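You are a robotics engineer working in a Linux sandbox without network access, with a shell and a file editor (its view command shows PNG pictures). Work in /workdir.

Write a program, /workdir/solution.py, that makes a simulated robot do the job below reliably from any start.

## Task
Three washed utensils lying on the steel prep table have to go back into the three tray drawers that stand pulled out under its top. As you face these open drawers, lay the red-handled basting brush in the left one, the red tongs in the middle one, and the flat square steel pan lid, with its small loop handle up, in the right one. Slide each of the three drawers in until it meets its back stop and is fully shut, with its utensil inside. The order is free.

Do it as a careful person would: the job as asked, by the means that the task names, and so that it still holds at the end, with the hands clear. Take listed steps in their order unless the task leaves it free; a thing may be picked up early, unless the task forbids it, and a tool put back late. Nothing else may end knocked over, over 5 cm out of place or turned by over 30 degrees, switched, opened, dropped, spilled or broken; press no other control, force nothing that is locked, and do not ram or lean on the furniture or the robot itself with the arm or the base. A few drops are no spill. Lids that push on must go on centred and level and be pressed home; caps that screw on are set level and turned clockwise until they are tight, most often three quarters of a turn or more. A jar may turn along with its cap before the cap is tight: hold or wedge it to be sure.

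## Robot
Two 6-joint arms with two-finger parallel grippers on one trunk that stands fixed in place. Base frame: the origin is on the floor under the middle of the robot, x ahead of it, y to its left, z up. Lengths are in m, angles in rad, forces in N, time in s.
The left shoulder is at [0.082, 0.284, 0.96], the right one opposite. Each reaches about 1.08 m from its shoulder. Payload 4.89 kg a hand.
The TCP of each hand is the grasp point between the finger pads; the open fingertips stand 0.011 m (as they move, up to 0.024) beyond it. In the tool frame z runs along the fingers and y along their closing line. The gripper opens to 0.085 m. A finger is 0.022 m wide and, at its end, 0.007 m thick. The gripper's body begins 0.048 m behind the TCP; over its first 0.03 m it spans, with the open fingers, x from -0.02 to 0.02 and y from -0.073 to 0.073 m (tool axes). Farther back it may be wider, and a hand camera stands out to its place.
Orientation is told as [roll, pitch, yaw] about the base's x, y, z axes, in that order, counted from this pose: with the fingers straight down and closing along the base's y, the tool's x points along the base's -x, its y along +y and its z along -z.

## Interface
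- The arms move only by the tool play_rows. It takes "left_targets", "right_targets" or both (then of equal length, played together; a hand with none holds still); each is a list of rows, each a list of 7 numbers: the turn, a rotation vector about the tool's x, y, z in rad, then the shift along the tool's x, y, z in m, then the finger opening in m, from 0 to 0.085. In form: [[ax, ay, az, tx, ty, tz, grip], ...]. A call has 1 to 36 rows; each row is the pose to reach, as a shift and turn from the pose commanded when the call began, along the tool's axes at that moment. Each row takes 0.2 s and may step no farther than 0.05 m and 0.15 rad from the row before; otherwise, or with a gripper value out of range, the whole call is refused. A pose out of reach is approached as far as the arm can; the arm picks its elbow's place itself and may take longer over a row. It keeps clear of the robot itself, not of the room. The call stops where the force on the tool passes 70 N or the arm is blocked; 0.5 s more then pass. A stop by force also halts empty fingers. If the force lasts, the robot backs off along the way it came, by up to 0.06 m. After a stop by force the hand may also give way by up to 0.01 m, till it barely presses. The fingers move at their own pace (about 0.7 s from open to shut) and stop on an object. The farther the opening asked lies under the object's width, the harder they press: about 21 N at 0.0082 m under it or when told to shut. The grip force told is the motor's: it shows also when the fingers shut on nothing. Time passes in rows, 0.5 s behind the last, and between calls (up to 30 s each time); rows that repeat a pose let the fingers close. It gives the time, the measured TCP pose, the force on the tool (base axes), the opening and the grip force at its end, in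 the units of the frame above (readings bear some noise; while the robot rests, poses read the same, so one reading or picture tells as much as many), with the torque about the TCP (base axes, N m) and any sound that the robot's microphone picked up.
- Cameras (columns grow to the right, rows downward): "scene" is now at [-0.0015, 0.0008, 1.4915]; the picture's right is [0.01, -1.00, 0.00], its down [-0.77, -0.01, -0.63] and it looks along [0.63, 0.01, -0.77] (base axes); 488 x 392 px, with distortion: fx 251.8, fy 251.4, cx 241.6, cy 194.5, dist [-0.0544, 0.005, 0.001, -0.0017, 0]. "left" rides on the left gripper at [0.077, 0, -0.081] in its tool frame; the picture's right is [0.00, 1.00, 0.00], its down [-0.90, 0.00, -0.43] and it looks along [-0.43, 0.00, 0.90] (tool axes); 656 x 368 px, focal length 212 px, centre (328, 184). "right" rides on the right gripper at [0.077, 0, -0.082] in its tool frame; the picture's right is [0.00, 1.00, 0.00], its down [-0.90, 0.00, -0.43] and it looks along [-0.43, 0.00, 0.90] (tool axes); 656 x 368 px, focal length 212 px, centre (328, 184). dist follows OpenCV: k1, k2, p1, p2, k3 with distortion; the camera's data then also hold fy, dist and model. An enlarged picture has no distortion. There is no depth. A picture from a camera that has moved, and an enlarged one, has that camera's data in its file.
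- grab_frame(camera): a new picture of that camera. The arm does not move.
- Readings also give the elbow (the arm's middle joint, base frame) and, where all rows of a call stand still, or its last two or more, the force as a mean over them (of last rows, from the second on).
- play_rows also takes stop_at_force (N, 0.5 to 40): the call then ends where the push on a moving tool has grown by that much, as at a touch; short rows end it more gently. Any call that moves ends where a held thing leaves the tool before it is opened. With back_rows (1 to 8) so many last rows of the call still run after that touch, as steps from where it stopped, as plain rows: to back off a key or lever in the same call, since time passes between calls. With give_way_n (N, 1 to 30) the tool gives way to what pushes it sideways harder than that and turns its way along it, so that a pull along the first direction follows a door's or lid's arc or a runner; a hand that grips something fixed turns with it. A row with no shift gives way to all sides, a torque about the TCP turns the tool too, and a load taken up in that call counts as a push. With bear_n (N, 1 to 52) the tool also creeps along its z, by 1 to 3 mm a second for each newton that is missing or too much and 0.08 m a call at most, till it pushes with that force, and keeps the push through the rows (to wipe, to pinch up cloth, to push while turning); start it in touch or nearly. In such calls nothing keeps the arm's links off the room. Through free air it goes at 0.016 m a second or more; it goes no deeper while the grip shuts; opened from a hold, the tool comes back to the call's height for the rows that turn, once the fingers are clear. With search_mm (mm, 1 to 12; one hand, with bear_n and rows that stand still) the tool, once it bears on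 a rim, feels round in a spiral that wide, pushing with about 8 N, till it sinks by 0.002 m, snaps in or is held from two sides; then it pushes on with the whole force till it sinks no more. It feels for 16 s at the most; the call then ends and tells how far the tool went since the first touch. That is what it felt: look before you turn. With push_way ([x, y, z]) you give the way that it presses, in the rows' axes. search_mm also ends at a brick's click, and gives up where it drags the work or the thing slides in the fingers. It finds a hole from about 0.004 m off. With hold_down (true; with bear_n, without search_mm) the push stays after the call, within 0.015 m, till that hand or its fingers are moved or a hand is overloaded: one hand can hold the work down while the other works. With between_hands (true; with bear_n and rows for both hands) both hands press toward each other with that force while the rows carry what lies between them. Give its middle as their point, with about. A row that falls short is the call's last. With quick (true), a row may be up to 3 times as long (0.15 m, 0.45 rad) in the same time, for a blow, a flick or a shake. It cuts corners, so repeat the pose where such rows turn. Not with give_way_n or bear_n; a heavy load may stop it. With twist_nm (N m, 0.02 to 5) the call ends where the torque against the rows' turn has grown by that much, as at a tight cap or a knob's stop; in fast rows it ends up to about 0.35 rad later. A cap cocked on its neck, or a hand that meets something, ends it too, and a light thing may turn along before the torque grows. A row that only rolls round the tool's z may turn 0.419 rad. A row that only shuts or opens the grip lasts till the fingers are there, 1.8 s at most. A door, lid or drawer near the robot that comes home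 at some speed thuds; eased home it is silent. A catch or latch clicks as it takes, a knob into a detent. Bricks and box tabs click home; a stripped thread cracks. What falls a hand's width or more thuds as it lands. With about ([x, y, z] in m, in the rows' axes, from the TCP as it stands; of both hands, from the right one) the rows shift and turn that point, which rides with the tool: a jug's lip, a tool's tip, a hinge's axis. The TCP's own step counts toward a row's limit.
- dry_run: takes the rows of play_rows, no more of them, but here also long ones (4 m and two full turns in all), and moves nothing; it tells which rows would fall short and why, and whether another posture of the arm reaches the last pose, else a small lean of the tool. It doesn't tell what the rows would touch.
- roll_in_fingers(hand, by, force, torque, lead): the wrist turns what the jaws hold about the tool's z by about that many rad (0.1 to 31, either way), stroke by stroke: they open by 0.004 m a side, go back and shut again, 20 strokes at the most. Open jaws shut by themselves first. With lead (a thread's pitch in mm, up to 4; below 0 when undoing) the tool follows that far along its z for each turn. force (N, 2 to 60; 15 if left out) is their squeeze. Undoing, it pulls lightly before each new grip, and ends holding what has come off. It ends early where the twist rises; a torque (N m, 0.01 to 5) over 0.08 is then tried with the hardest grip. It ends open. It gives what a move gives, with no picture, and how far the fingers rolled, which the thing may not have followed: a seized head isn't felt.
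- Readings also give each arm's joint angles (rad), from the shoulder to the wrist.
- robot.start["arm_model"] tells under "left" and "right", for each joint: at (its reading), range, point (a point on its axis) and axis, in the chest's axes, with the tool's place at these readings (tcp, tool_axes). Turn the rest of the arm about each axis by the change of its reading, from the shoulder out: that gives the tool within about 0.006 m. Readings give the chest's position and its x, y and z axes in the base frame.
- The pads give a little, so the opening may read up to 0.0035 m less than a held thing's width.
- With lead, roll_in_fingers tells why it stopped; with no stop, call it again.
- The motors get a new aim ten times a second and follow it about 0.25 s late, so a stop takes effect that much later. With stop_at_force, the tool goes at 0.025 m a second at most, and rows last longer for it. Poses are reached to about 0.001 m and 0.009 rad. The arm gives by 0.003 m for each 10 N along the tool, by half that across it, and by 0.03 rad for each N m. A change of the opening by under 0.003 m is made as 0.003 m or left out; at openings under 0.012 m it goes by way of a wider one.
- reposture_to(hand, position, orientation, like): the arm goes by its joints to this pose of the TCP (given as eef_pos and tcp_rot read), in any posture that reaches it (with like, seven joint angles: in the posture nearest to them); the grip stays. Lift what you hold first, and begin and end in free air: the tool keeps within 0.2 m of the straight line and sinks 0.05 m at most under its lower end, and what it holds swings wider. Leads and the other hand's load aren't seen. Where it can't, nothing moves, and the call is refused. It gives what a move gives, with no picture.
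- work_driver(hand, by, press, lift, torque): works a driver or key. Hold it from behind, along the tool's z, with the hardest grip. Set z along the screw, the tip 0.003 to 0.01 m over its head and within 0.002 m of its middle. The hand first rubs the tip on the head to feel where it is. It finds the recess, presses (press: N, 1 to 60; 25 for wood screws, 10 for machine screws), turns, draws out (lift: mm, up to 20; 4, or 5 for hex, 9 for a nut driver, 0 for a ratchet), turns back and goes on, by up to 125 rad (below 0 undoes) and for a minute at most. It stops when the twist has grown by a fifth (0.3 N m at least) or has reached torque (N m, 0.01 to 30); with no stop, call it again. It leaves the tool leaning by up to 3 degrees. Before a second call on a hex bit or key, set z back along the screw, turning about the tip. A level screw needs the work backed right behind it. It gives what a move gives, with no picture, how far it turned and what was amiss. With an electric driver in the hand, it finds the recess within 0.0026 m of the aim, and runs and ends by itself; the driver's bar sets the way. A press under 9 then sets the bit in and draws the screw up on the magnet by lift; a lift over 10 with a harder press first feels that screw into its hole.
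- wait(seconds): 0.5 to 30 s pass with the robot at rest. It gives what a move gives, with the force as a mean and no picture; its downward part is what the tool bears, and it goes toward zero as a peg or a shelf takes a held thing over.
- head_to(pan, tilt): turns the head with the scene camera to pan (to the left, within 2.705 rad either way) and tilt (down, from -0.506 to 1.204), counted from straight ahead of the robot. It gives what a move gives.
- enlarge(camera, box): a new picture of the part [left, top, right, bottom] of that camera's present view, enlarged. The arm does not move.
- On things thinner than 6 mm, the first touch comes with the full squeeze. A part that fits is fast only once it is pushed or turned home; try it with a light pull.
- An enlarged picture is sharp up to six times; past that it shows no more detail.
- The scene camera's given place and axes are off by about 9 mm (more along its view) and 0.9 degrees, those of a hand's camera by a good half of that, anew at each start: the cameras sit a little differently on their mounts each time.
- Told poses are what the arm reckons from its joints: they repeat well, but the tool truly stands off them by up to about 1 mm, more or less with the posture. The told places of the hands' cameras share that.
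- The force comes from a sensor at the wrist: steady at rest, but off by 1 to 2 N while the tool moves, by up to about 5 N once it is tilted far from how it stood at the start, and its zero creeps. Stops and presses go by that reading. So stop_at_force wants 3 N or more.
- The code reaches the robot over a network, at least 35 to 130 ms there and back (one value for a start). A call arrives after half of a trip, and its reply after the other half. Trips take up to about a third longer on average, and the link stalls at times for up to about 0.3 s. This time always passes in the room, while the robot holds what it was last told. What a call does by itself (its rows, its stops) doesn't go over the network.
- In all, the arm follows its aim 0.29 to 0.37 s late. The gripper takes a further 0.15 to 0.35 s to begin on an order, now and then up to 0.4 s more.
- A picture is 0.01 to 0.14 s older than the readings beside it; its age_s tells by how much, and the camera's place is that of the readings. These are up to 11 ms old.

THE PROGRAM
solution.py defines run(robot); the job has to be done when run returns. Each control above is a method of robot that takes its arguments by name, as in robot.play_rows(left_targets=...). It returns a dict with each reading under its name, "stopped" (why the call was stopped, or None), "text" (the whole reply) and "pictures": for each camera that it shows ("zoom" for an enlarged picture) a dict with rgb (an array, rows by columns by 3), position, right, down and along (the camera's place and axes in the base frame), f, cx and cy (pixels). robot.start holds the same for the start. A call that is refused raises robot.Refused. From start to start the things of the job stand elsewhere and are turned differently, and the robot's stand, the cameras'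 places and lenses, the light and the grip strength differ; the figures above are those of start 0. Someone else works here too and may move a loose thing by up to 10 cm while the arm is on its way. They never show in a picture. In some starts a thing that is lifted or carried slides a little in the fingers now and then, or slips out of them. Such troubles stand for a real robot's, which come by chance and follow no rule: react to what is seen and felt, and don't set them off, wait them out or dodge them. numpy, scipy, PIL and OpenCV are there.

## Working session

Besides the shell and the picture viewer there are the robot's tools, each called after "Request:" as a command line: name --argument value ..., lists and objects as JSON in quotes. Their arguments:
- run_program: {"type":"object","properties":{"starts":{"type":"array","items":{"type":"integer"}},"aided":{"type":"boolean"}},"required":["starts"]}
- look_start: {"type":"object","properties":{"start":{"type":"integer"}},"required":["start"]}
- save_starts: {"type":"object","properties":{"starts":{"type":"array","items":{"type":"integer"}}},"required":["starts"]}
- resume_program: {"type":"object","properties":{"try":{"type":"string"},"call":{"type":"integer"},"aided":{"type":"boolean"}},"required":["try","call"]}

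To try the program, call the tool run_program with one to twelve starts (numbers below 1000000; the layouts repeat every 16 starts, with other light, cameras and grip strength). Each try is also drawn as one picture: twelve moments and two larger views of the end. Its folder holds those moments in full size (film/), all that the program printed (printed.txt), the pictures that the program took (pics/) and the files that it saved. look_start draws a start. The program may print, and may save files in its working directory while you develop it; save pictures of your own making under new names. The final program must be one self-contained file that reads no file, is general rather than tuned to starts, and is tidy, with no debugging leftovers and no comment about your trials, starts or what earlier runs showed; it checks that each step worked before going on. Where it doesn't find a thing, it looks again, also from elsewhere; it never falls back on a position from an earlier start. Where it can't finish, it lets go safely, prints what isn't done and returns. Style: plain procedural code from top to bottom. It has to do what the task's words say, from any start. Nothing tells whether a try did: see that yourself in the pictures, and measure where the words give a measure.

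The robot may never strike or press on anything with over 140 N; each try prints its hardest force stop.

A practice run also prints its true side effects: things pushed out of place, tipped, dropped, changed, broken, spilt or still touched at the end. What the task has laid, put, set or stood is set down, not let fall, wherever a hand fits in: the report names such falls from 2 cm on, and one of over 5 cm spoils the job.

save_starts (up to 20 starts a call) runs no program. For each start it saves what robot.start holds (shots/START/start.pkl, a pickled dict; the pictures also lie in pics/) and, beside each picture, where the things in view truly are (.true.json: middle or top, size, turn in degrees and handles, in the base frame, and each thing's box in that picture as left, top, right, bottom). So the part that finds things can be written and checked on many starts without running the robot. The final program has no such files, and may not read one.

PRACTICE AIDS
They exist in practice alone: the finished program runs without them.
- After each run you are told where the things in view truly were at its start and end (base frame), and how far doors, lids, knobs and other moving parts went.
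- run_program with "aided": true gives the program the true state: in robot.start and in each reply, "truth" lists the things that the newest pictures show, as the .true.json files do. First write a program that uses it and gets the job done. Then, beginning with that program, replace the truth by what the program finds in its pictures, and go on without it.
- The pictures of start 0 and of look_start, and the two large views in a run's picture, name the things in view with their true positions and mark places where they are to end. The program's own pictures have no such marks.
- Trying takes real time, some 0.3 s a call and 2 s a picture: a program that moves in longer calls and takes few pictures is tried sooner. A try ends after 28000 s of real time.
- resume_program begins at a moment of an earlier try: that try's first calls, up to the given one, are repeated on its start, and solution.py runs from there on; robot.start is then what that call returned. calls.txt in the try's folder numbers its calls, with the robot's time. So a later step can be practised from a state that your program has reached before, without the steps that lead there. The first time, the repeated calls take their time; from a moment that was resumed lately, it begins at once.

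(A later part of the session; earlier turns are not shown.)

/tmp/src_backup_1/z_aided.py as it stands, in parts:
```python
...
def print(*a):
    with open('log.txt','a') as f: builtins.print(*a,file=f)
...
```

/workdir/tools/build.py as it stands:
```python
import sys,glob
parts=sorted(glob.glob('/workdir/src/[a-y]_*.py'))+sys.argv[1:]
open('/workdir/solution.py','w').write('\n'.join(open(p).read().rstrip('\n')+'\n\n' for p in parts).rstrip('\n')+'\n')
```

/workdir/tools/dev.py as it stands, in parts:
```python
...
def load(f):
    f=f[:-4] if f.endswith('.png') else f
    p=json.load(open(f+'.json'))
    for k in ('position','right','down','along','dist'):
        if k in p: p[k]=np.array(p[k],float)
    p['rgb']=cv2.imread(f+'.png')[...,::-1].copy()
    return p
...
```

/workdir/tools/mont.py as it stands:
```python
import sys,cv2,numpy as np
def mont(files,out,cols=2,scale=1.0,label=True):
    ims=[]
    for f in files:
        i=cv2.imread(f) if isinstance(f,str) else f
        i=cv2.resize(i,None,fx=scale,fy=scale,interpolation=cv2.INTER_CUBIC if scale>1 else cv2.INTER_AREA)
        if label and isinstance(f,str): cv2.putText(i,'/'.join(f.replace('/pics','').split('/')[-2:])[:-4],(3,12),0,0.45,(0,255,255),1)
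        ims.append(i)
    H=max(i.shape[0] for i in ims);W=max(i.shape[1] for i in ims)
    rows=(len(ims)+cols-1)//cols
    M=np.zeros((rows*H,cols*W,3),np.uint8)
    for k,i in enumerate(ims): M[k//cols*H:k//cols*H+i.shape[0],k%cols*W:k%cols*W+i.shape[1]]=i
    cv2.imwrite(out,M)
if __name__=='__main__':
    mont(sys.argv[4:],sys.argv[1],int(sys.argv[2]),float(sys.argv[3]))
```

```bash
cd /workdir && sed -n 48,64p runs/011_start27/log.txt | cut -c1-210; echo ...; sed -n 84,106p runs/011_start27/log.txt | cut -c1-210
```

```text
  39.3      l  3 rows [0.072 0.402 0.908|   7  -0  10] w0.0181 [ 0.4 -0.5  0.9]   
  39.3 << take brush -> True (3.7s)
  39.3 >> lay brush
  41.0      l  5 rows [0.072 0.402 0.928|   7  -0  10] w0.0181 [ 0.6 -0.2 -0.9] 6  
  41.0    find_way left -> 0.020 4 (0.0s)
  43.8      l 18 rows [-0.101 0.400 0.950|   8  -0  10] w0.0000 [ 0.9 -0.5  0.2]  stopped in row 10 (left hand): the held thing left the tool; the commanded  
  45.7      l  3 rows [-0.101 0.400 0.950|   8  -0  10] w0.0424 [ 0.5 -0.3  0.2]   
  48.0      l  5 rows [-0.108 0.399 0.989|   8  -0  10] w0.0424 [ 1.1 -0.9 -0.4] 12  
  48.0    let_go brush [-0.103 0.400 0.719|   8]
  48.0 << lay brush -> False (0.0s)
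  48.0 >> find_thing brush
  48.0    find_way left -> 0.045 2 (0.0s)
  49.4      l  3 rows [-0.097 0.400 0.991|   0  -0  -0] w0.0424 [0.7 0.4 0.1]   
  52.0      l  3 rows [-0.097 0.399 0.991|   0  -0  -0] w0.0851 [0.7 0.2 0. ]   
  52.0       search brush 0.719 [-0.137 0.376 0.719| 352] 0.95
  52.0    sighting brush [-0.137 0.376 0.719|  -8] pic 9 truth None 0
  52.0 << find_thing brush -> True (0.5s)
...
  96.0    still_there left brush -> True (0.3s)
  99.2      l 11 rows [-0.127 0.376 0.745|  -8  -0   0] w0.0424 [0.2 0.7 0.1] 6  
  99.2    bottom
  99.2       search brush 0.719 [-0.139 0.376 0.718| 352] 0.67
  99.2    sighting brush [-0.139 0.376 0.719|  -8] pic 12 truth None 0
 101.5      l  3 rows [-0.127 0.376 0.745|  -8  -0   0] w0.0181 [0.4 0.5 0.2]   
 101.5 << take brush -> True (14.6s)
 101.5 >> lay brush
 104.4      l 11 rows [-0.127 0.377 0.786|  -9  -0   0] w0.0181 [ 0.3 -0.3 -0.9] 6  
 106.9      l  9 rows [-0.100 0.397 0.787|  10   0   0] w0.0181 [ 0.2 -0.4 -0.7] 6  
 110.2      l 13 rows [-0.100 0.397 0.745|  10   0   0] w0.0181 [0.9 0.1 1.5] 6 stopped in row 13 (left hand): the force on the tool changed by as much as  
 111.9      l  3 rows [-0.100 0.397 0.745|  10   0  -0] w0.0424 [ 0.7 -0.1  0.3]   
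 114.2      l  4 rows [-0.100 0.397 0.785|  10   0   0] w0.0424 [ 0.   0.  -0.4] 12  
 114.2    let_go brush [-0.105 0.397 0.719|  10]
 114.2 << lay brush -> True (0.0s)
 114.2 >> find_thing brush
 114.2    find_way left -> 0.039 2 (0.0s)
 116.2      l  6 rows [-0.101 0.397 0.990|   1   0   0] w0.0424 [1.  0.3 0.4]   
 118.1      l  3 rows [-0.101 0.397 0.991|   0   0   0] w0.0847 [1.2 0.  0.5]   
 118.1       search brush 0.719 [-0.111 0.396 0.718|  10] 0.96
 118.1    sighting brush [-0.111 0.396 0.719|  10] pic 13 truth [-0.109 0.395 0.719|  10] 180
 118.1 << find_thing brush -> True (0.5s)
 118.1 << put_away brush -> True (19.3s)
```

```bash
cd /workdir && python tools/build.py && md5sum solution.py && cp solution.py views/solution_v1.py; grep -n "truth\|open(" solution.py
```

```text
fcfd2012c2a5eff72494701690e986e5  solution.py
```

Request:
run_program --starts '[41,42,43,44,45,46,47,48]'

```text
start 41: the program ran to its end; ended at 316 s after 118 calls; force stops 0; side effects: none; picture: runs/013_start41/film.png
truly, at the start (base frame, m): basting brush middle [0.982, 0.336, 0.887], turned 158.0 degrees; tool drawer tray top [0.85, 0.386, 0.719], turned -90.0 degrees; tool drawer middle [0.754, 0.385, 0.753], slid to 0.3 (shut 0.0, open 0.368); tongs middle [0.974, 0.527, 0.895], turned -150.0 degrees; scoop drawer tray top [0.85, -0.071, 0.719], turned -90.0 degrees; scoop drawer middle [0.754, -0.072, 0.753], slid to 0.3 (shut 0.0, open 0.368); sixth-size pan lid middle [0.991, -0.64, 0.898], turned 106.0 degrees; lid drawer tray top [0.85, -0.528, 0.719], turned -90.0 degrees; lid drawer middle [0.754, -0.529, 0.753], slid to 0.3 (shut 0.0, open 0.368)
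truly, at the end (base frame, m): tool drawer middle [1.054, 0.385, 0.753], slid to -0.0 (shut 0.0, open 0.368); tongs middle [1.092, -0.093, 0.734], turned -160.0 degrees; scoop drawer middle [1.054, -0.072, 0.753], slid to -0.0 (shut 0.0, open 0.368); sixth-size pan lid middle [1.062, -0.534, 0.737], turned 90.0 degrees; lid drawer middle [1.054, -0.529, 0.753], slid to -0.0 (shut 0.0, open 0.368)
truly, parts that move: tool drawer slides from 0 (shut) to 368 (open) mm: 300 at the start, -0 to 300 on the way, -0 at the end; scoop drawer slides from 0 (shut) to 368 (open) mm: 300 at the start, -0 to 300 on the way, -0 at the end; lid drawer slides from 0 (shut) to 368 (open) mm: 300 at the start, -0 to 300 on the way, -0 at the end; spinner crank turns from 0 (shut) to 360 (open) degrees: -0 at the start, -0 to -0 on the way, -0 at the end; microwave power dial turns from 0 (shut) to 180 (open) degrees: 180 at the start, 180 to 180 on the way, 180 at the end; microwave timer dial turns from 0 (shut) to 300 (open) degrees: 0 at the start, 0 to 0 on the way, 0 at the end; microwave door turns from 0 (shut) to 100 (open) degrees: 0 at the start, 0 to 0 on the way, 0 at the end; microwave turntable turns from 0 (shut) to 90 (open) degrees: 0 at the start, 0 to 0 on the way, 0 at the end
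The utensils are in their drawers, and these are shut.

start 42: the program ran to its end; ended at 341 s after 132 calls; force stops 0; side effects: none; picture: runs/013_start42/film.png
truly, at the start (base frame, m): basting brush middle [0.943, 0.403, 0.887], turned 165.0 degrees; tool drawer tray top [0.8, 0.435, 0.719], turned -90.0 degrees; tool drawer middle [0.704, 0.435, 0.753], slid to 0.3 (shut 0.0, open 0.368); tongs middle [0.958, 0.617, 0.895], turned 162.0 degrees; scoop drawer tray top [0.8, -0.022, 0.719], turned -90.0 degrees; scoop drawer middle [0.704, -0.022, 0.753], slid to 0.3 (shut 0.0, open 0.368); sixth-size pan lid middle [0.98, -0.616, 0.898], turned 27.0 degrees; lid drawer tray top [0.8, -0.479, 0.719], turned -90.0 degrees; lid drawer middle [0.704, -0.479, 0.753], slid to 0.3 (shut 0.0, open 0.368); spinner crank middle [0.885, -0.213, 1.114], turned to -0.0 degrees (shut 0.0, open 360.0); salad spinner middle [0.962, -0.17, 0.985], turned -90.0 degrees; spinner basket middle [0.97, -0.17, 0.936], turned to -0.0 degrees (shut 0.0, open 360.0); ladle middle [0.8, -0.142, 0.763], turned 0.0 degrees; wet radish middle [0.896, 0.0, 0.894], turned -83.0 degrees; wet radish middle [0.887, 0.031, 0.893], turned -89.0 degrees; turner middle [0.785, 0.485, 0.728], turned 0.0 degrees
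truly, at the end (base frame, m): tool drawer middle [1.004, 0.435, 0.753], slid to -0.0 (shut 0.0, open 0.368); tongs middle [1.031, -0.044, 0.734], turned -162.0 degrees; scoop drawer middle [1.004, -0.022, 0.753], slid to -0.0 (shut 0.0, open 0.368); sixth-size pan lid middle [1.009, -0.479, 0.737], turned 90.0 degrees; lid drawer middle [1.004, -0.479, 0.753], slid to -0.0 (shut 0.0, open 0.368)
truly, parts that move: tool drawer slides from 0 (shut) to 368 (open) mm: 300 at the start, -0 to 300 on the way, -0 at the end; scoop drawer slides from 0 (shut) to 368 (open) mm: 300 at the start, -0 to 300 on the way, -0 at the end; lid drawer slides from 0 (shut) to 368 (open) mm: 300 at the start, -0 to 300 on the way, -0 at the end; spinner crank turns from 0 (shut) to 360 (open) degrees: -0 at the start, -0 to -0 on the way, -0 at the end; spinner basket turns from 0 (shut) to 360 (open) degrees: -0 at the start, -0 to -0 on the way, -0 at the end; microwave power dial turns from 0 (shut) to 180 (open) degrees: 180 at the start, 180 to 180 on the way, 180 at the end; microwave timer dial turns from 0 (shut) to 300 (open) degrees: 0 at the start, 0 to 0 on the way, 0 at the end; microwave door turns from 0 (shut) to 100 (open) degrees: 0 at the start, 0 to 0 on the way, 0 at the end
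The utensils are in their drawers, and these are shut.

start 43: the program ran to its end; ended at 316 s after 121 calls; force stops 0; side effects: none; picture: runs/013_start43/film.png
truly, at the start (base frame, m): basting brush middle [0.954, 0.33, 0.887], turned 6.0 degrees; tool drawer tray top [0.85, 0.385, 0.719], turned -90.0 degrees; tool drawer middle [0.754, 0.385, 0.753], slid to 0.3 (shut 0.0, open 0.368); tongs middle [1.0, 0.542, 0.895], turned -42.0 degrees; scoop drawer tray top [0.85, -0.072, 0.719], turned -90.0 degrees; scoop drawer middle [0.754, -0.072, 0.753], slid to 0.3 (shut 0.0, open 0.368); sixth-size pan lid middle [1.021, -0.47, 0.898], turned 96.0 degrees; lid drawer tray top [0.85, -0.529, 0.719], turned -90.0 degrees; lid drawer middle [0.754, -0.529, 0.753], slid to 0.3 (shut 0.0, open 0.368); spinner crank middle [0.935, -0.263, 1.114], turned to -0.0 degrees (shut 0.0, open 360.0)
truly, at the end (base frame, m): basting brush middle [1.08, 0.323, 0.726], turned 10.0 degrees; tool drawer middle [1.054, 0.385, 0.753], slid to -0.0 (shut 0.0, open 0.368); tongs middle [1.099, -0.075, 0.734], turned 9.0 degrees; scoop drawer middle [1.054, -0.072, 0.753], slid to -0.0 (shut 0.0, open 0.368); sixth-size pan lid middle [1.062, -0.532, 0.737], turned 90.0 degrees; lid drawer middle [1.054, -0.529, 0.753], slid to -0.0 (shut 0.0, open 0.368)
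truly, parts that move: tool drawer slides from 0 (shut) to 368 (open) mm: 300 at the start, -0 to 300 on the way, -0 at the end; scoop drawer slides from 0 (shut) to 368 (open) mm: 300 at the start, -0 to 300 on the way, -0 at the end; lid drawer slides from 0 (shut) to 368 (open) mm: 300 at the start, -0 to 300 on the way, -0 at the end; spinner crank turns from 0 (shut) to 360 (open) degrees: -0 at the start, -0 to -0 on the way, -0 at the end; microwave power dial turns from 0 (shut) to 180 (open) degrees: 180 at the start, 180 to 180 on the way, 180 at the end; microwave timer dial turns from 0 (shut) to 300 (open) degrees: 0 at the start, 0 to 0 on the way, 0 at the end; microwave door turns from 0 (shut) to 100 (open) degrees: 0 at the start, 0 to 0 on the way, 0 at the end; microwave turntable turns from 0 (shut) to 90 (open) degrees: 0 at the start, 0 to 0 on the way, 0 at the end
The utensils are in their drawers, and these are shut.

start 44: the program ran to its end; ended at 301 s after 121 calls; force stops 0; side effects: none; picture: runs/013_start44/film.png
truly, at the start (base frame, m): basting brush middle [0.931, 0.458, 0.887], turned -9.0 degrees; tool drawer tray top [0.8, 0.536, 0.719], turned -90.0 degrees; tool drawer middle [0.704, 0.535, 0.753], slid to 0.3 (shut 0.0, open 0.368); tongs middle [1.011, 0.621, 0.895], turned -151.0 degrees; scoop drawer tray top [0.8, 0.079, 0.719], turned -90.0 degrees; scoop drawer middle [0.704, 0.078, 0.753], slid to 0.3 (shut 0.0, open 0.368); sixth-size pan lid middle [0.95, -0.324, 0.898], turned 82.0 degrees; lid drawer tray top [0.8, -0.378, 0.719], turned -90.0 degrees; lid drawer middle [0.704, -0.379, 0.753], slid to 0.3 (shut 0.0, open 0.368); spinner crank middle [0.885, -0.113, 1.114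], turned to -0.0 degrees (shut 0.0, open 360.0)
truly, at the end (base frame, m): basting brush middle [1.029, 0.493, 0.726], turned 0.0 degrees; tool drawer middle [1.004, 0.535, 0.753], slid to -0.0 (shut 0.0, open 0.368); tongs middle [1.037, 0.059, 0.734], turned -162.0 degrees; scoop drawer middle [1.004, 0.078, 0.753], slid to -0.0 (shut 0.0, open 0.368); sixth-size pan lid middle [1.011, -0.379, 0.737], turned 90.0 degrees; lid drawer middle [1.004, -0.379, 0.753], slid to -0.0 (shut 0.0, open 0.368)
truly, parts that move: tool drawer slides from 0 (shut) to 368 (open) mm: 300 at the start, -0 to 300 on the way, -0 at the end; scoop drawer slides from 0 (shut) to 368 (open) mm: 300 at the start, -0 to 300 on the way, -0 at the end; lid drawer slides from 0 (shut) to 368 (open) mm: 300 at the start, -0 to 300 on the way, -0 at the end; spinner crank turns from 0 (shut) to 360 (open) degrees: -0 at the start, -0 to -0 on the way, -0 at the end; microwave power dial turns from 0 (shut) to 180 (open) degrees: 180 at the start, 180 to 180 on the way, 180 at the end; microwave timer dial turns from 0 (shut) to 300 (open) degrees: 0 at the start, 0 to 0 on the way, 0 at the end; microwave door turns from 0 (shut) to 100 (open) degrees: 0 at the start, 0 to 0 on the way, -0 at the end; microwave turntable turns from 0 (shut) to 90 (open) degrees: 0 at the start, 0 to 0 on the way, 0 at the end
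The utensils are in their drawers, and these are shut.

start 45: the program ran to its end; ended at 294 s after 118 calls; force stops 0; side effects: none; picture: runs/013_start45/film.png
truly, at the start (base frame, m): basting brush middle [0.808, 0.498, 0.887], turned 11.0 degrees; tool drawer tray top [0.7, 0.536, 0.719], turned -90.0 degrees; tool drawer middle [0.604, 0.535, 0.753], slid to 0.3 (shut 0.0, open 0.368); tongs middle [0.885, 0.615, 0.895], turned 0.0 degrees; scoop drawer tray top [0.7, 0.079, 0.719], turned -90.0 degrees; scoop drawer middle [0.604, 0.078, 0.753], slid to 0.3 (shut 0.0, open 0.368); sixth-size pan lid middle [0.837, -0.491, 0.898], turned -10.0 degrees; lid drawer tray top [0.7, -0.378, 0.719], turned -90.0 degrees; lid drawer middle [0.604, -0.379, 0.753], slid to 0.3 (shut 0.0, open 0.368); spinner crank middle [0.785, -0.113, 1.114], turned to -0.0 degrees (shut 0.0, open 360.0); salad spinner middle [0.862, -0.07, 0.985], turned -90.0 degrees; mug middle [0.83, 0.334, 0.926], turned -90.0 degrees; spinner basket middle [0.87, -0.07, 0.936], turned to -0.0 degrees (shut 0.0, open 360.0); wet radish middle [0.788, 0.174, 0.893], turned -90.0 degrees; wet radish middle [0.787, 0.131, 0.893], turned -89.0 degrees; wet radish middle [0.796, 0.1, 0.894], turned -83.0 degrees
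truly, at the end (base frame, m): basting brush middle [0.928, 0.471, 0.726], turned 10.0 degrees; tool drawer middle [0.904, 0.535, 0.753], slid to -0.0 (shut 0.0, open 0.368); tongs middle [0.946, 0.076, 0.734], turned 20.0 degrees; scoop drawer middle [0.904, 0.078, 0.753], slid to -0.0 (shut 0.0, open 0.368); sixth-size pan lid middle [0.912, -0.383, 0.737], turned 0.0 degrees; lid drawer middle [0.904, -0.379, 0.753], slid to -0.0 (shut 0.0, open 0.368)
truly, parts that move: tool drawer slides from 0 (shut) to 368 (open) mm: 300 at the start, -0 to 300 on the way, -0 at the end; scoop drawer slides from 0 (shut) to 368 (open) mm: 300 at the start, -0 to 300 on the way, -0 at the end; lid drawer slides from 0 (shut) to 368 (open) mm: 300 at the start, -0 to 300 on the way, -0 at the end; spinner crank turns from 0 (shut) to 360 (open) degrees: -0 at the start, -0 to -0 on the way, -0 at the end; spinner basket turns from 0 (shut) to 360 (open) degrees: -0 at the start, -0 to -0 on the way, -0 at the end; microwave power dial turns from 0 (shut) to 180 (open) degrees: 180 at the start, 180 to 180 on the way, 180 at the end; microwave timer dial turns from 0 (shut) to 300 (open) degrees: 0 at the start, 0 to 0 on the way, 0 at the end; microwave door turns from 0 (shut) to 100 (open) degrees: 0 at the start, 0 to 0 on the way, 0 at the end
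The utensils are in their drawers, and these are shut.

start 46: the program ran to its end; ended at 340 s after 132 calls; force stops 0; side effects: none; picture: runs/013_start46/film.png
truly, at the start (base frame, m): basting brush middle [0.9, 0.404, 0.887], turned 88.0 degrees; tool drawer tray top [0.85, 0.385, 0.719], turned -90.0 degrees; tool drawer middle [0.754, 0.385, 0.753], slid to 0.3 (shut 0.0, open 0.368); tongs middle [1.04, 0.555, 0.895], turned -122.0 degrees; scoop drawer tray top [0.85, -0.072, 0.719], turned -90.0 degrees; scoop drawer middle [0.754, -0.072, 0.753], slid to 0.3 (shut 0.0, open 0.368); sixth-size pan lid middle [1.027, -0.468, 0.898], turned -64.0 degrees; lid drawer tray top [0.85, -0.529, 0.719], turned -90.0 degrees; lid drawer middle [0.754, -0.529, 0.753], slid to 0.3 (shut 0.0, open 0.368); spinner crank middle [0.935, -0.263, 1.114], turned to -0.0 degrees (shut 0.0, open 360.0)
truly, at the end (base frame, m): tool drawer middle [1.054, 0.385, 0.753], slid to -0.0 (shut 0.0, open 0.368); tongs middle [1.103, -0.109, 0.734], turned 179.0 degrees; scoop drawer middle [1.054, -0.072, 0.753], slid to -0.0 (shut 0.0, open 0.368); sixth-size pan lid middle [1.062, -0.535, 0.737], turned -90.0 degrees; lid drawer middle [1.054, -0.529, 0.753], slid to -0.0 (shut 0.0, open 0.368)
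truly, parts that move: tool drawer slides from 0 (shut) to 368 (open) mm: 300 at the start, -0 to 300 on the way, -0 at the end; scoop drawer slides from 0 (shut) to 368 (open) mm: 300 at the start, -0 to 300 on the way, -0 at the end; lid drawer slides from 0 (shut) to 368 (open) mm: 300 at the start, -0 to 300 on the way, -0 at the end; spinner crank turns from 0 (shut) to 360 (open) degrees: -0 at the start, -0 to -0 on the way, -0 at the end; microwave power dial turns from 0 (shut) to 180 (open) degrees: 180 at the start, 180 to 180 on the way, 180 at the end; microwave timer dial turns from 0 (shut) to 300 (open) degrees: 0 at the start, 0 to 0 on the way, 0 at the end; microwave door turns from 0 (shut) to 100 (open) degrees: 0 at the start, 0 to 0 on the way, 0 at the end; microwave turntable turns from 0 (shut) to 90 (open) degrees: 0 at the start, 0 to 0 on the way, 0 at the end
The utensils are in their drawers, and these are shut.

start 47: the program ran to its end; ended at 326 s after 121 calls; force stops 0; side effects: none; picture: runs/013_start47/film.png
truly, at the start (base frame, m): basting brush middle [1.055, 0.389, 0.887], turned 0.0 degrees; tool drawer tray top [0.95, 0.385, 0.719], turned -90.0 degrees; tool drawer middle [0.854, 0.385, 0.753], slid to 0.3 (shut 0.0, open 0.368); tongs middle [1.126, 0.475, 0.895], turned 5.0 degrees; scoop drawer tray top [0.95, -0.072, 0.719], turned -90.0 degrees; scoop drawer middle [0.854, -0.072, 0.753], slid to 0.3 (shut 0.0, open 0.368); sixth-size pan lid middle [1.104, -0.587, 0.898], turned -118.0 degrees; lid drawer tray top [0.95, -0.529, 0.719], turned -90.0 degrees; lid drawer middle [0.854, -0.529, 0.753], slid to 0.3 (shut 0.0, open 0.368)
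truly, at the end (base frame, m): tool drawer middle [1.154, 0.385, 0.753], slid to -0.0 (shut 0.0, open 0.368); tongs middle [1.227, -0.04, 0.734], turned -5.0 degrees; scoop drawer middle [1.154, -0.072, 0.753], slid to -0.0 (shut 0.0, open 0.368); sixth-size pan lid middle [1.191, -0.52, 0.737], turned -89.0 degrees; lid drawer middle [1.154, -0.529, 0.753], slid to -0.0 (shut 0.0, open 0.368)
truly, parts that move: tool drawer slides from 0 (shut) to 368 (open) mm: 300 at the start, -0 to 300 on the way, -0 at the end; scoop drawer slides from 0 (shut) to 368 (open) mm: 300 at the start, -0 to 300 on the way, -0 at the end; lid drawer slides from 0 (shut) to 368 (open) mm: 300 at the start, -0 to 300 on the way, -0 at the end; microwave power dial turns from 0 (shut) to 180 (open) degrees: 180 at the start, 180 to 180 on the way, 180 at the end; spinner crank turns from 0 (shut) to 360 (open) degrees: -0 at the start, -0 to -0 on the way, -0 at the end; microwave timer dial turns from 0 (shut) to 300 (open) degrees: 0 at the start, 0 to 0 on the way, 0 at the end; microwave door turns from 0 (shut) to 100 (open) degrees: 0 at the start, 0 to 0 on the way, 0 at the end; spinner basket turns from 0 (shut) to 360 (open) degrees: -0 at the start, -0 to -0 on the way, -0 at the end
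The utensils are in their drawers, and these are shut.

start 48: the program ran to its end; ended at 315 s after 126 calls; force stops 0; side effects: none; picture: runs/013_start48/film.png
truly, at the start (base frame, m): basting brush middle [0.955, 0.489, 0.887], turned 0.0 degrees; tool drawer tray top [0.85, 0.485, 0.719], turned -90.0 degrees; tool drawer middle [0.754, 0.485, 0.753], slid to 0.3 (shut 0.0, open 0.368); tongs middle [1.035, 0.564, 0.895], turned 0.0 degrees; scoop drawer tray top [0.85, 0.028, 0.719], turned -90.0 degrees; scoop drawer middle [0.754, 0.028, 0.753], slid to 0.3 (shut 0.0, open 0.368); sixth-size pan lid middle [1.013, -0.564, 0.898], turned 170.0 degrees; lid drawer tray top [0.85, -0.429, 0.719], turned -90.0 degrees; lid drawer middle [0.754, -0.429, 0.753], slid to 0.3 (shut 0.0, open 0.368); spinner crank middle [0.935, -0.163, 1.114], turned to -0.0 degrees (shut 0.0, open 360.0)
truly, at the end (base frame, m): basting brush middle [1.101, 0.448, 0.726], turned 0.0 degrees; tool drawer middle [1.054, 0.485, 0.753], slid to -0.0 (shut 0.0, open 0.368); tongs middle [1.098, 0.029, 0.734], turned 11.0 degrees; scoop drawer middle [1.054, 0.028, 0.753], slid to -0.0 (shut 0.0, open 0.368); sixth-size pan lid middle [1.063, -0.426, 0.737], turned 90.0 degrees; lid drawer middle [1.054, -0.429, 0.753], slid to -0.0 (shut 0.0, open 0.368)
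truly, parts that move: tool drawer slides from 0 (shut) to 368 (open) mm: 300 at the start, -0 to 300 on the way, -0 at the end; scoop drawer slides from 0 (shut) to 368 (open) mm: 300 at the start, -0 to 300 on the way, -0 at the end; lid drawer slides from 0 (shut) to 368 (open) mm: 300 at the start, -0 to 300 on the way, -0 at the end; spinner crank turns from 0 (shut) to 360 (open) degrees: -0 at the start, -0 to -0 on the way, -0 at the end; microwave timer dial turns from 0 (shut) to 300 (open) degrees: 0 at the start, 0 to 0 on the way, 0 at the end; microwave power dial turns from 0 (shut) to 180 (open) degrees: 180 at the start, 180 to 180 on the way, 180 at the end; microwave door turns from 0 (shut) to 100 (open) degrees: 0 at the start, 0 to 0 on the way, 0 at the end; spinner basket turns from 0 (shut) to 360 (open) degrees: -0 at the start, -0 to -0 on the way, -0 at the end
The utensils are in their drawers, and these are shut.
```

```bash
cd /workdir; head -30 runs/013_start42/calls.txt | cut -c1-220; grep -c "" runs/013*/calls.txt; grep -il "left the tool\|thud" runs/013*/calls.txt; ls runs/013_start42 runs/013_start42/pics | tr '\n' ' '; cat runs/013_start42/pics/011_left.json | head -40
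```

```text
1 1.9 s play_rows
2 5.3 s play_rows
3 6.6 s head_to
4 6.7 s grab_frame
5 8.3 s enlarge
6 8.4 s enlarge
7 8.4 s enlarge
8 15.8 s play_rows
9 15.8 s grab_frame
10 18.6 s play_rows
11 18.7 s grab_frame
12 23.8 s play_rows
13 26.1 s play_rows
14 26.2 s grab_frame
15 30.0 s play_rows
16 35.0 s play_rows
17 35.1 s grab_frame
18 37.2 s play_rows
19 38.8 s play_rows
20 40.7 s play_rows
21 40.8 s grab_frame
22 45.0 s play_rows
23 45.1 s grab_frame
24 47.7 s play_rows
25 52.5 s play_rows
26 52.5 s grab_frame
27 55.6 s play_rows
28 57.7 s play_rows
29 58.6 s play_rows
30 60.4 s play_rows
runs/013_start41/calls.txt:118
runs/013_start42/calls.txt:132
runs/013_start43/calls.txt:121
runs/013_start44/calls.txt:121
runs/013_start45/calls.txt:118
runs/013_start46/calls.txt:132
runs/013_start47/calls.txt:121
runs/013_start48/calls.txt:126
runs/013_start42: calls.txt film film.png pics printed.txt solution.py  runs/013_start42/pics: 000_left.json 000_left.png 000_right.json 000_right.png 000_scene.json 000_scene.png 005_scene.json 005_scene.png 006_zoom.json 006_zoom.png 007_zoom.json 007_zoom.png 008_zoom.json 008_zoom.png 011_left.json 011_left.png 013_right.json 013_right.png 017_left.json 017_left.png 022_left.json 022_left.png 027_left.json 027_left.png 029_left.json 029_left.png 033_left.json 033_left.png 052_left.json 052_left.png 055_left.json 055_left.png 059_left.json 059_left.png 078_right.json 078_right.png 081_right.json 081_right.png 084_right.json 084_right.png 100_right.json 100_right.png {"position": [0.6151, 0.4274, 1.2396], "right": [-0.0001, 1.0, 0.001], "down": [0.9038, -0.0004, 0.428], "along": [0.428, 0.001, -0.9038], "f": 211.6, "cx": 328.0, "cy": 184.0, "age_s": 0.027}
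```

```bash
cd /workdir && cat > tools/seq.py <<'E'
"""Hand pictures of unaided runs in order: python tools/seq.py 013"""
import sys,glob,json,os
for d in sorted(glob.glob('/workdir/runs/%s*'%sys.argv[1])):
    n=sum('grab_frame' in l for l in open(d+'/calls.txt'))
    P=[f for f in sorted(glob.glob(d+'/pics/*.json')) if ('left' in f[-10:] or 'right' in f[-11:]) and not os.path.basename(f).startswith('000')]
    print(os.path.basename(d),'grabs',n,'saved',len(P),' '.join('%s%s:%.2f'%(os.path.basename(f)[:3],os.path.basename(f)[4],json.load(open(f))['position'][2]) for f in P[2:]))
E
python tools/seq.py 013
```

```text
013_start41 grabs 12 saved 11 017l:1.09 021l:1.01 039l:1.07 042l:1.06 046l:0.99 065r:1.07 068r:1.11 071r:1.03 088r:1.07
013_start42 grabs 15 saved 14 017l:1.11 022l:1.03 027l:1.21 029l:1.08 033l:1.00 052l:1.07 055l:1.06 059l:0.98 078r:1.07 081r:1.10 084r:1.02 100r:1.07
013_start43 grabs 12 saved 11 017l:1.09 021l:1.01 039l:1.07 042l:1.08 046l:1.00 067r:1.07 070r:1.11 073r:1.02 090r:1.07
013_start44 grabs 12 saved 11 017l:1.10 021l:1.02 039l:1.07 042l:1.06 046l:0.99 065l:1.07 069r:1.12 073r:1.04 090r:1.07
013_start45 grabs 12 saved 11 017l:1.11 021l:1.03 039l:1.07 042l:1.11 046l:1.03 065l:1.07 069r:1.12 073r:1.04 089r:1.07
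013_start46 grabs 15 saved 14 017l:1.11 021l:1.03 039l:1.07 042l:1.03 046l:0.98 065r:1.07 068r:1.10 071r:1.02 083r:1.21 086r:1.09 089r:1.02 105r:1.07
013_start47 grabs 12 saved 11 017l:1.06 021l:0.98 039l:1.07 042l:1.04 046l:0.98 065r:1.05 068r:1.06 071r:1.00 089r:1.07
013_start48 grabs 15 saved 14 017l:1.10 022l:1.02 040l:1.07 043l:1.07 047l:1.00 052l:1.19 054l:1.08 058l:1.00 078l:1.07 082r:1.08 085r:1.01 102r:1.07
```

```bash
cd /workdir && R=runs/013_start; python tools/mont.py views/u1.png 4 0.6 ${R}41/pics/039_left.png ${R}42/pics/052_left.png ${R}46/pics/039_left.png ${R}47/pics/039_left.png ${R}42/pics/017_left.png ${R}42/pics/022_left.png ${R}42/pics/027_left.png ${R}42/pics/029_left.png ${R}46/pics/068_right.png ${R}46/pics/071_right.png ${R}46/pics/083_right.png ${R}46/pics/105_right.png ${R}48/pics/043_left.png ${R}48/pics/047_left.png ${R}48/pics/052_left.png ${R}48/pics/078_left.png; sed -n 66,84p ${R}46/calls.txt | tr '\n' ';'
```

```text
66 171.0 s grab_frame;67 172.6 s play_rows;68 177.5 s play_rows;69 177.6 s grab_frame;70 180.9 s play_rows;71 182.8 s play_rows;72 183.9 s play_rows;73 185.4 s play_rows;74 189.9 s play_rows;75 197.1 s play_rows;76 198.0 s play_rows;77 201.4 s play_rows;78 203.2 s play_rows;79 205.5 s play_rows;80 209.2 s play_rows;81 211.3 s play_rows;82 211.4 s grab_frame;83 214.6 s play_rows;84 216.7 s play_rows;
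```

View /workdir/views/u1.png

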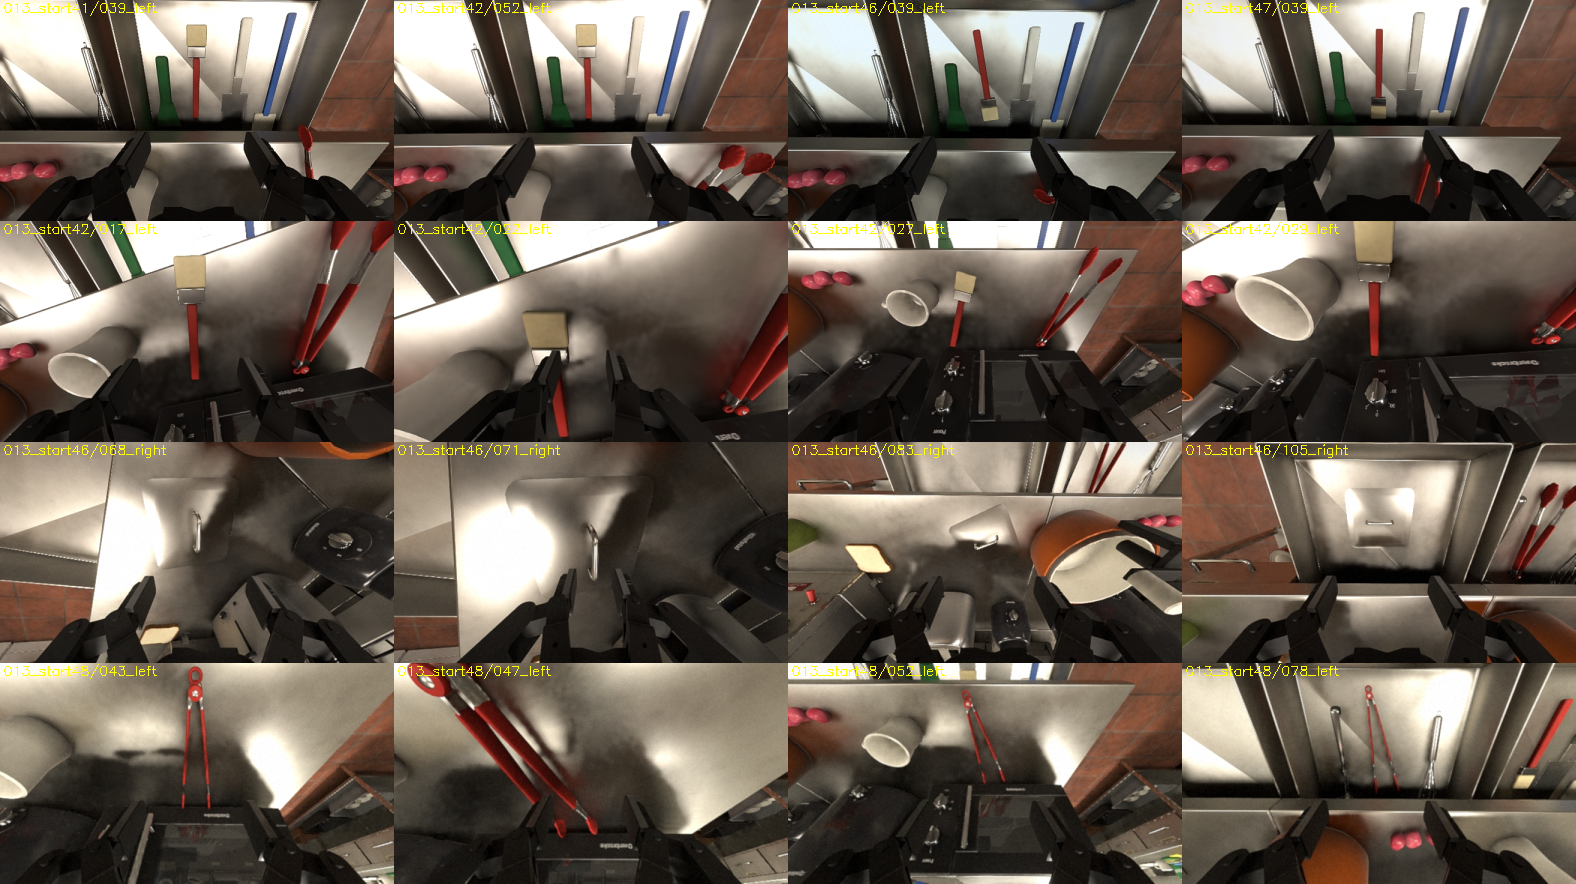

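```bash
cd /workdir && R=runs/013_start; sed -n 46,66p ${R}46/calls.txt | tr '\n' ';'; python tools/mont.py views/u2.png 2 1.0 ${R}46/pics/068_right.png ${R}46/pics/071_right.png ${R}46/pics/083_right.png ${R}46/pics/086_right.png; for n in 068 071 083 086 089; do cat ${R}46/pics/${n}_right.json | cut -c1-50; echo; done
```

```text
46 126.2 s play_rows;47 131.7 s play_rows;48 136.2 s play_rows;49 136.3 s grab_frame;50 141.7 s play_rows;51 141.7 s grab_frame;52 143.4 s play_rows;53 148.1 s play_rows;54 148.1 s grab_frame;55 151.5 s play_rows;56 153.4 s play_rows;57 154.5 s play_rows;58 156.2 s play_rows;59 157.8 s play_rows;60 159.7 s play_rows;61 162.0 s play_rows;62 164.9 s play_rows;63 167.0 s play_rows;64 167.1 s grab_frame;65 170.8 s play_rows;66 171.0 s grab_frame;{"position": [0.9331, -0.3952, 1.1008], "right": [

{"position": [0.956, -0.3922, 1.0249], "right": [0

{"position": [0.8145, -0.4676, 1.2142], "right": [

{"position": [0.9305, -0.361, 1.0931], "right": [0

{"position": [0.9481, -0.3737, 1.0162], "right": [
```

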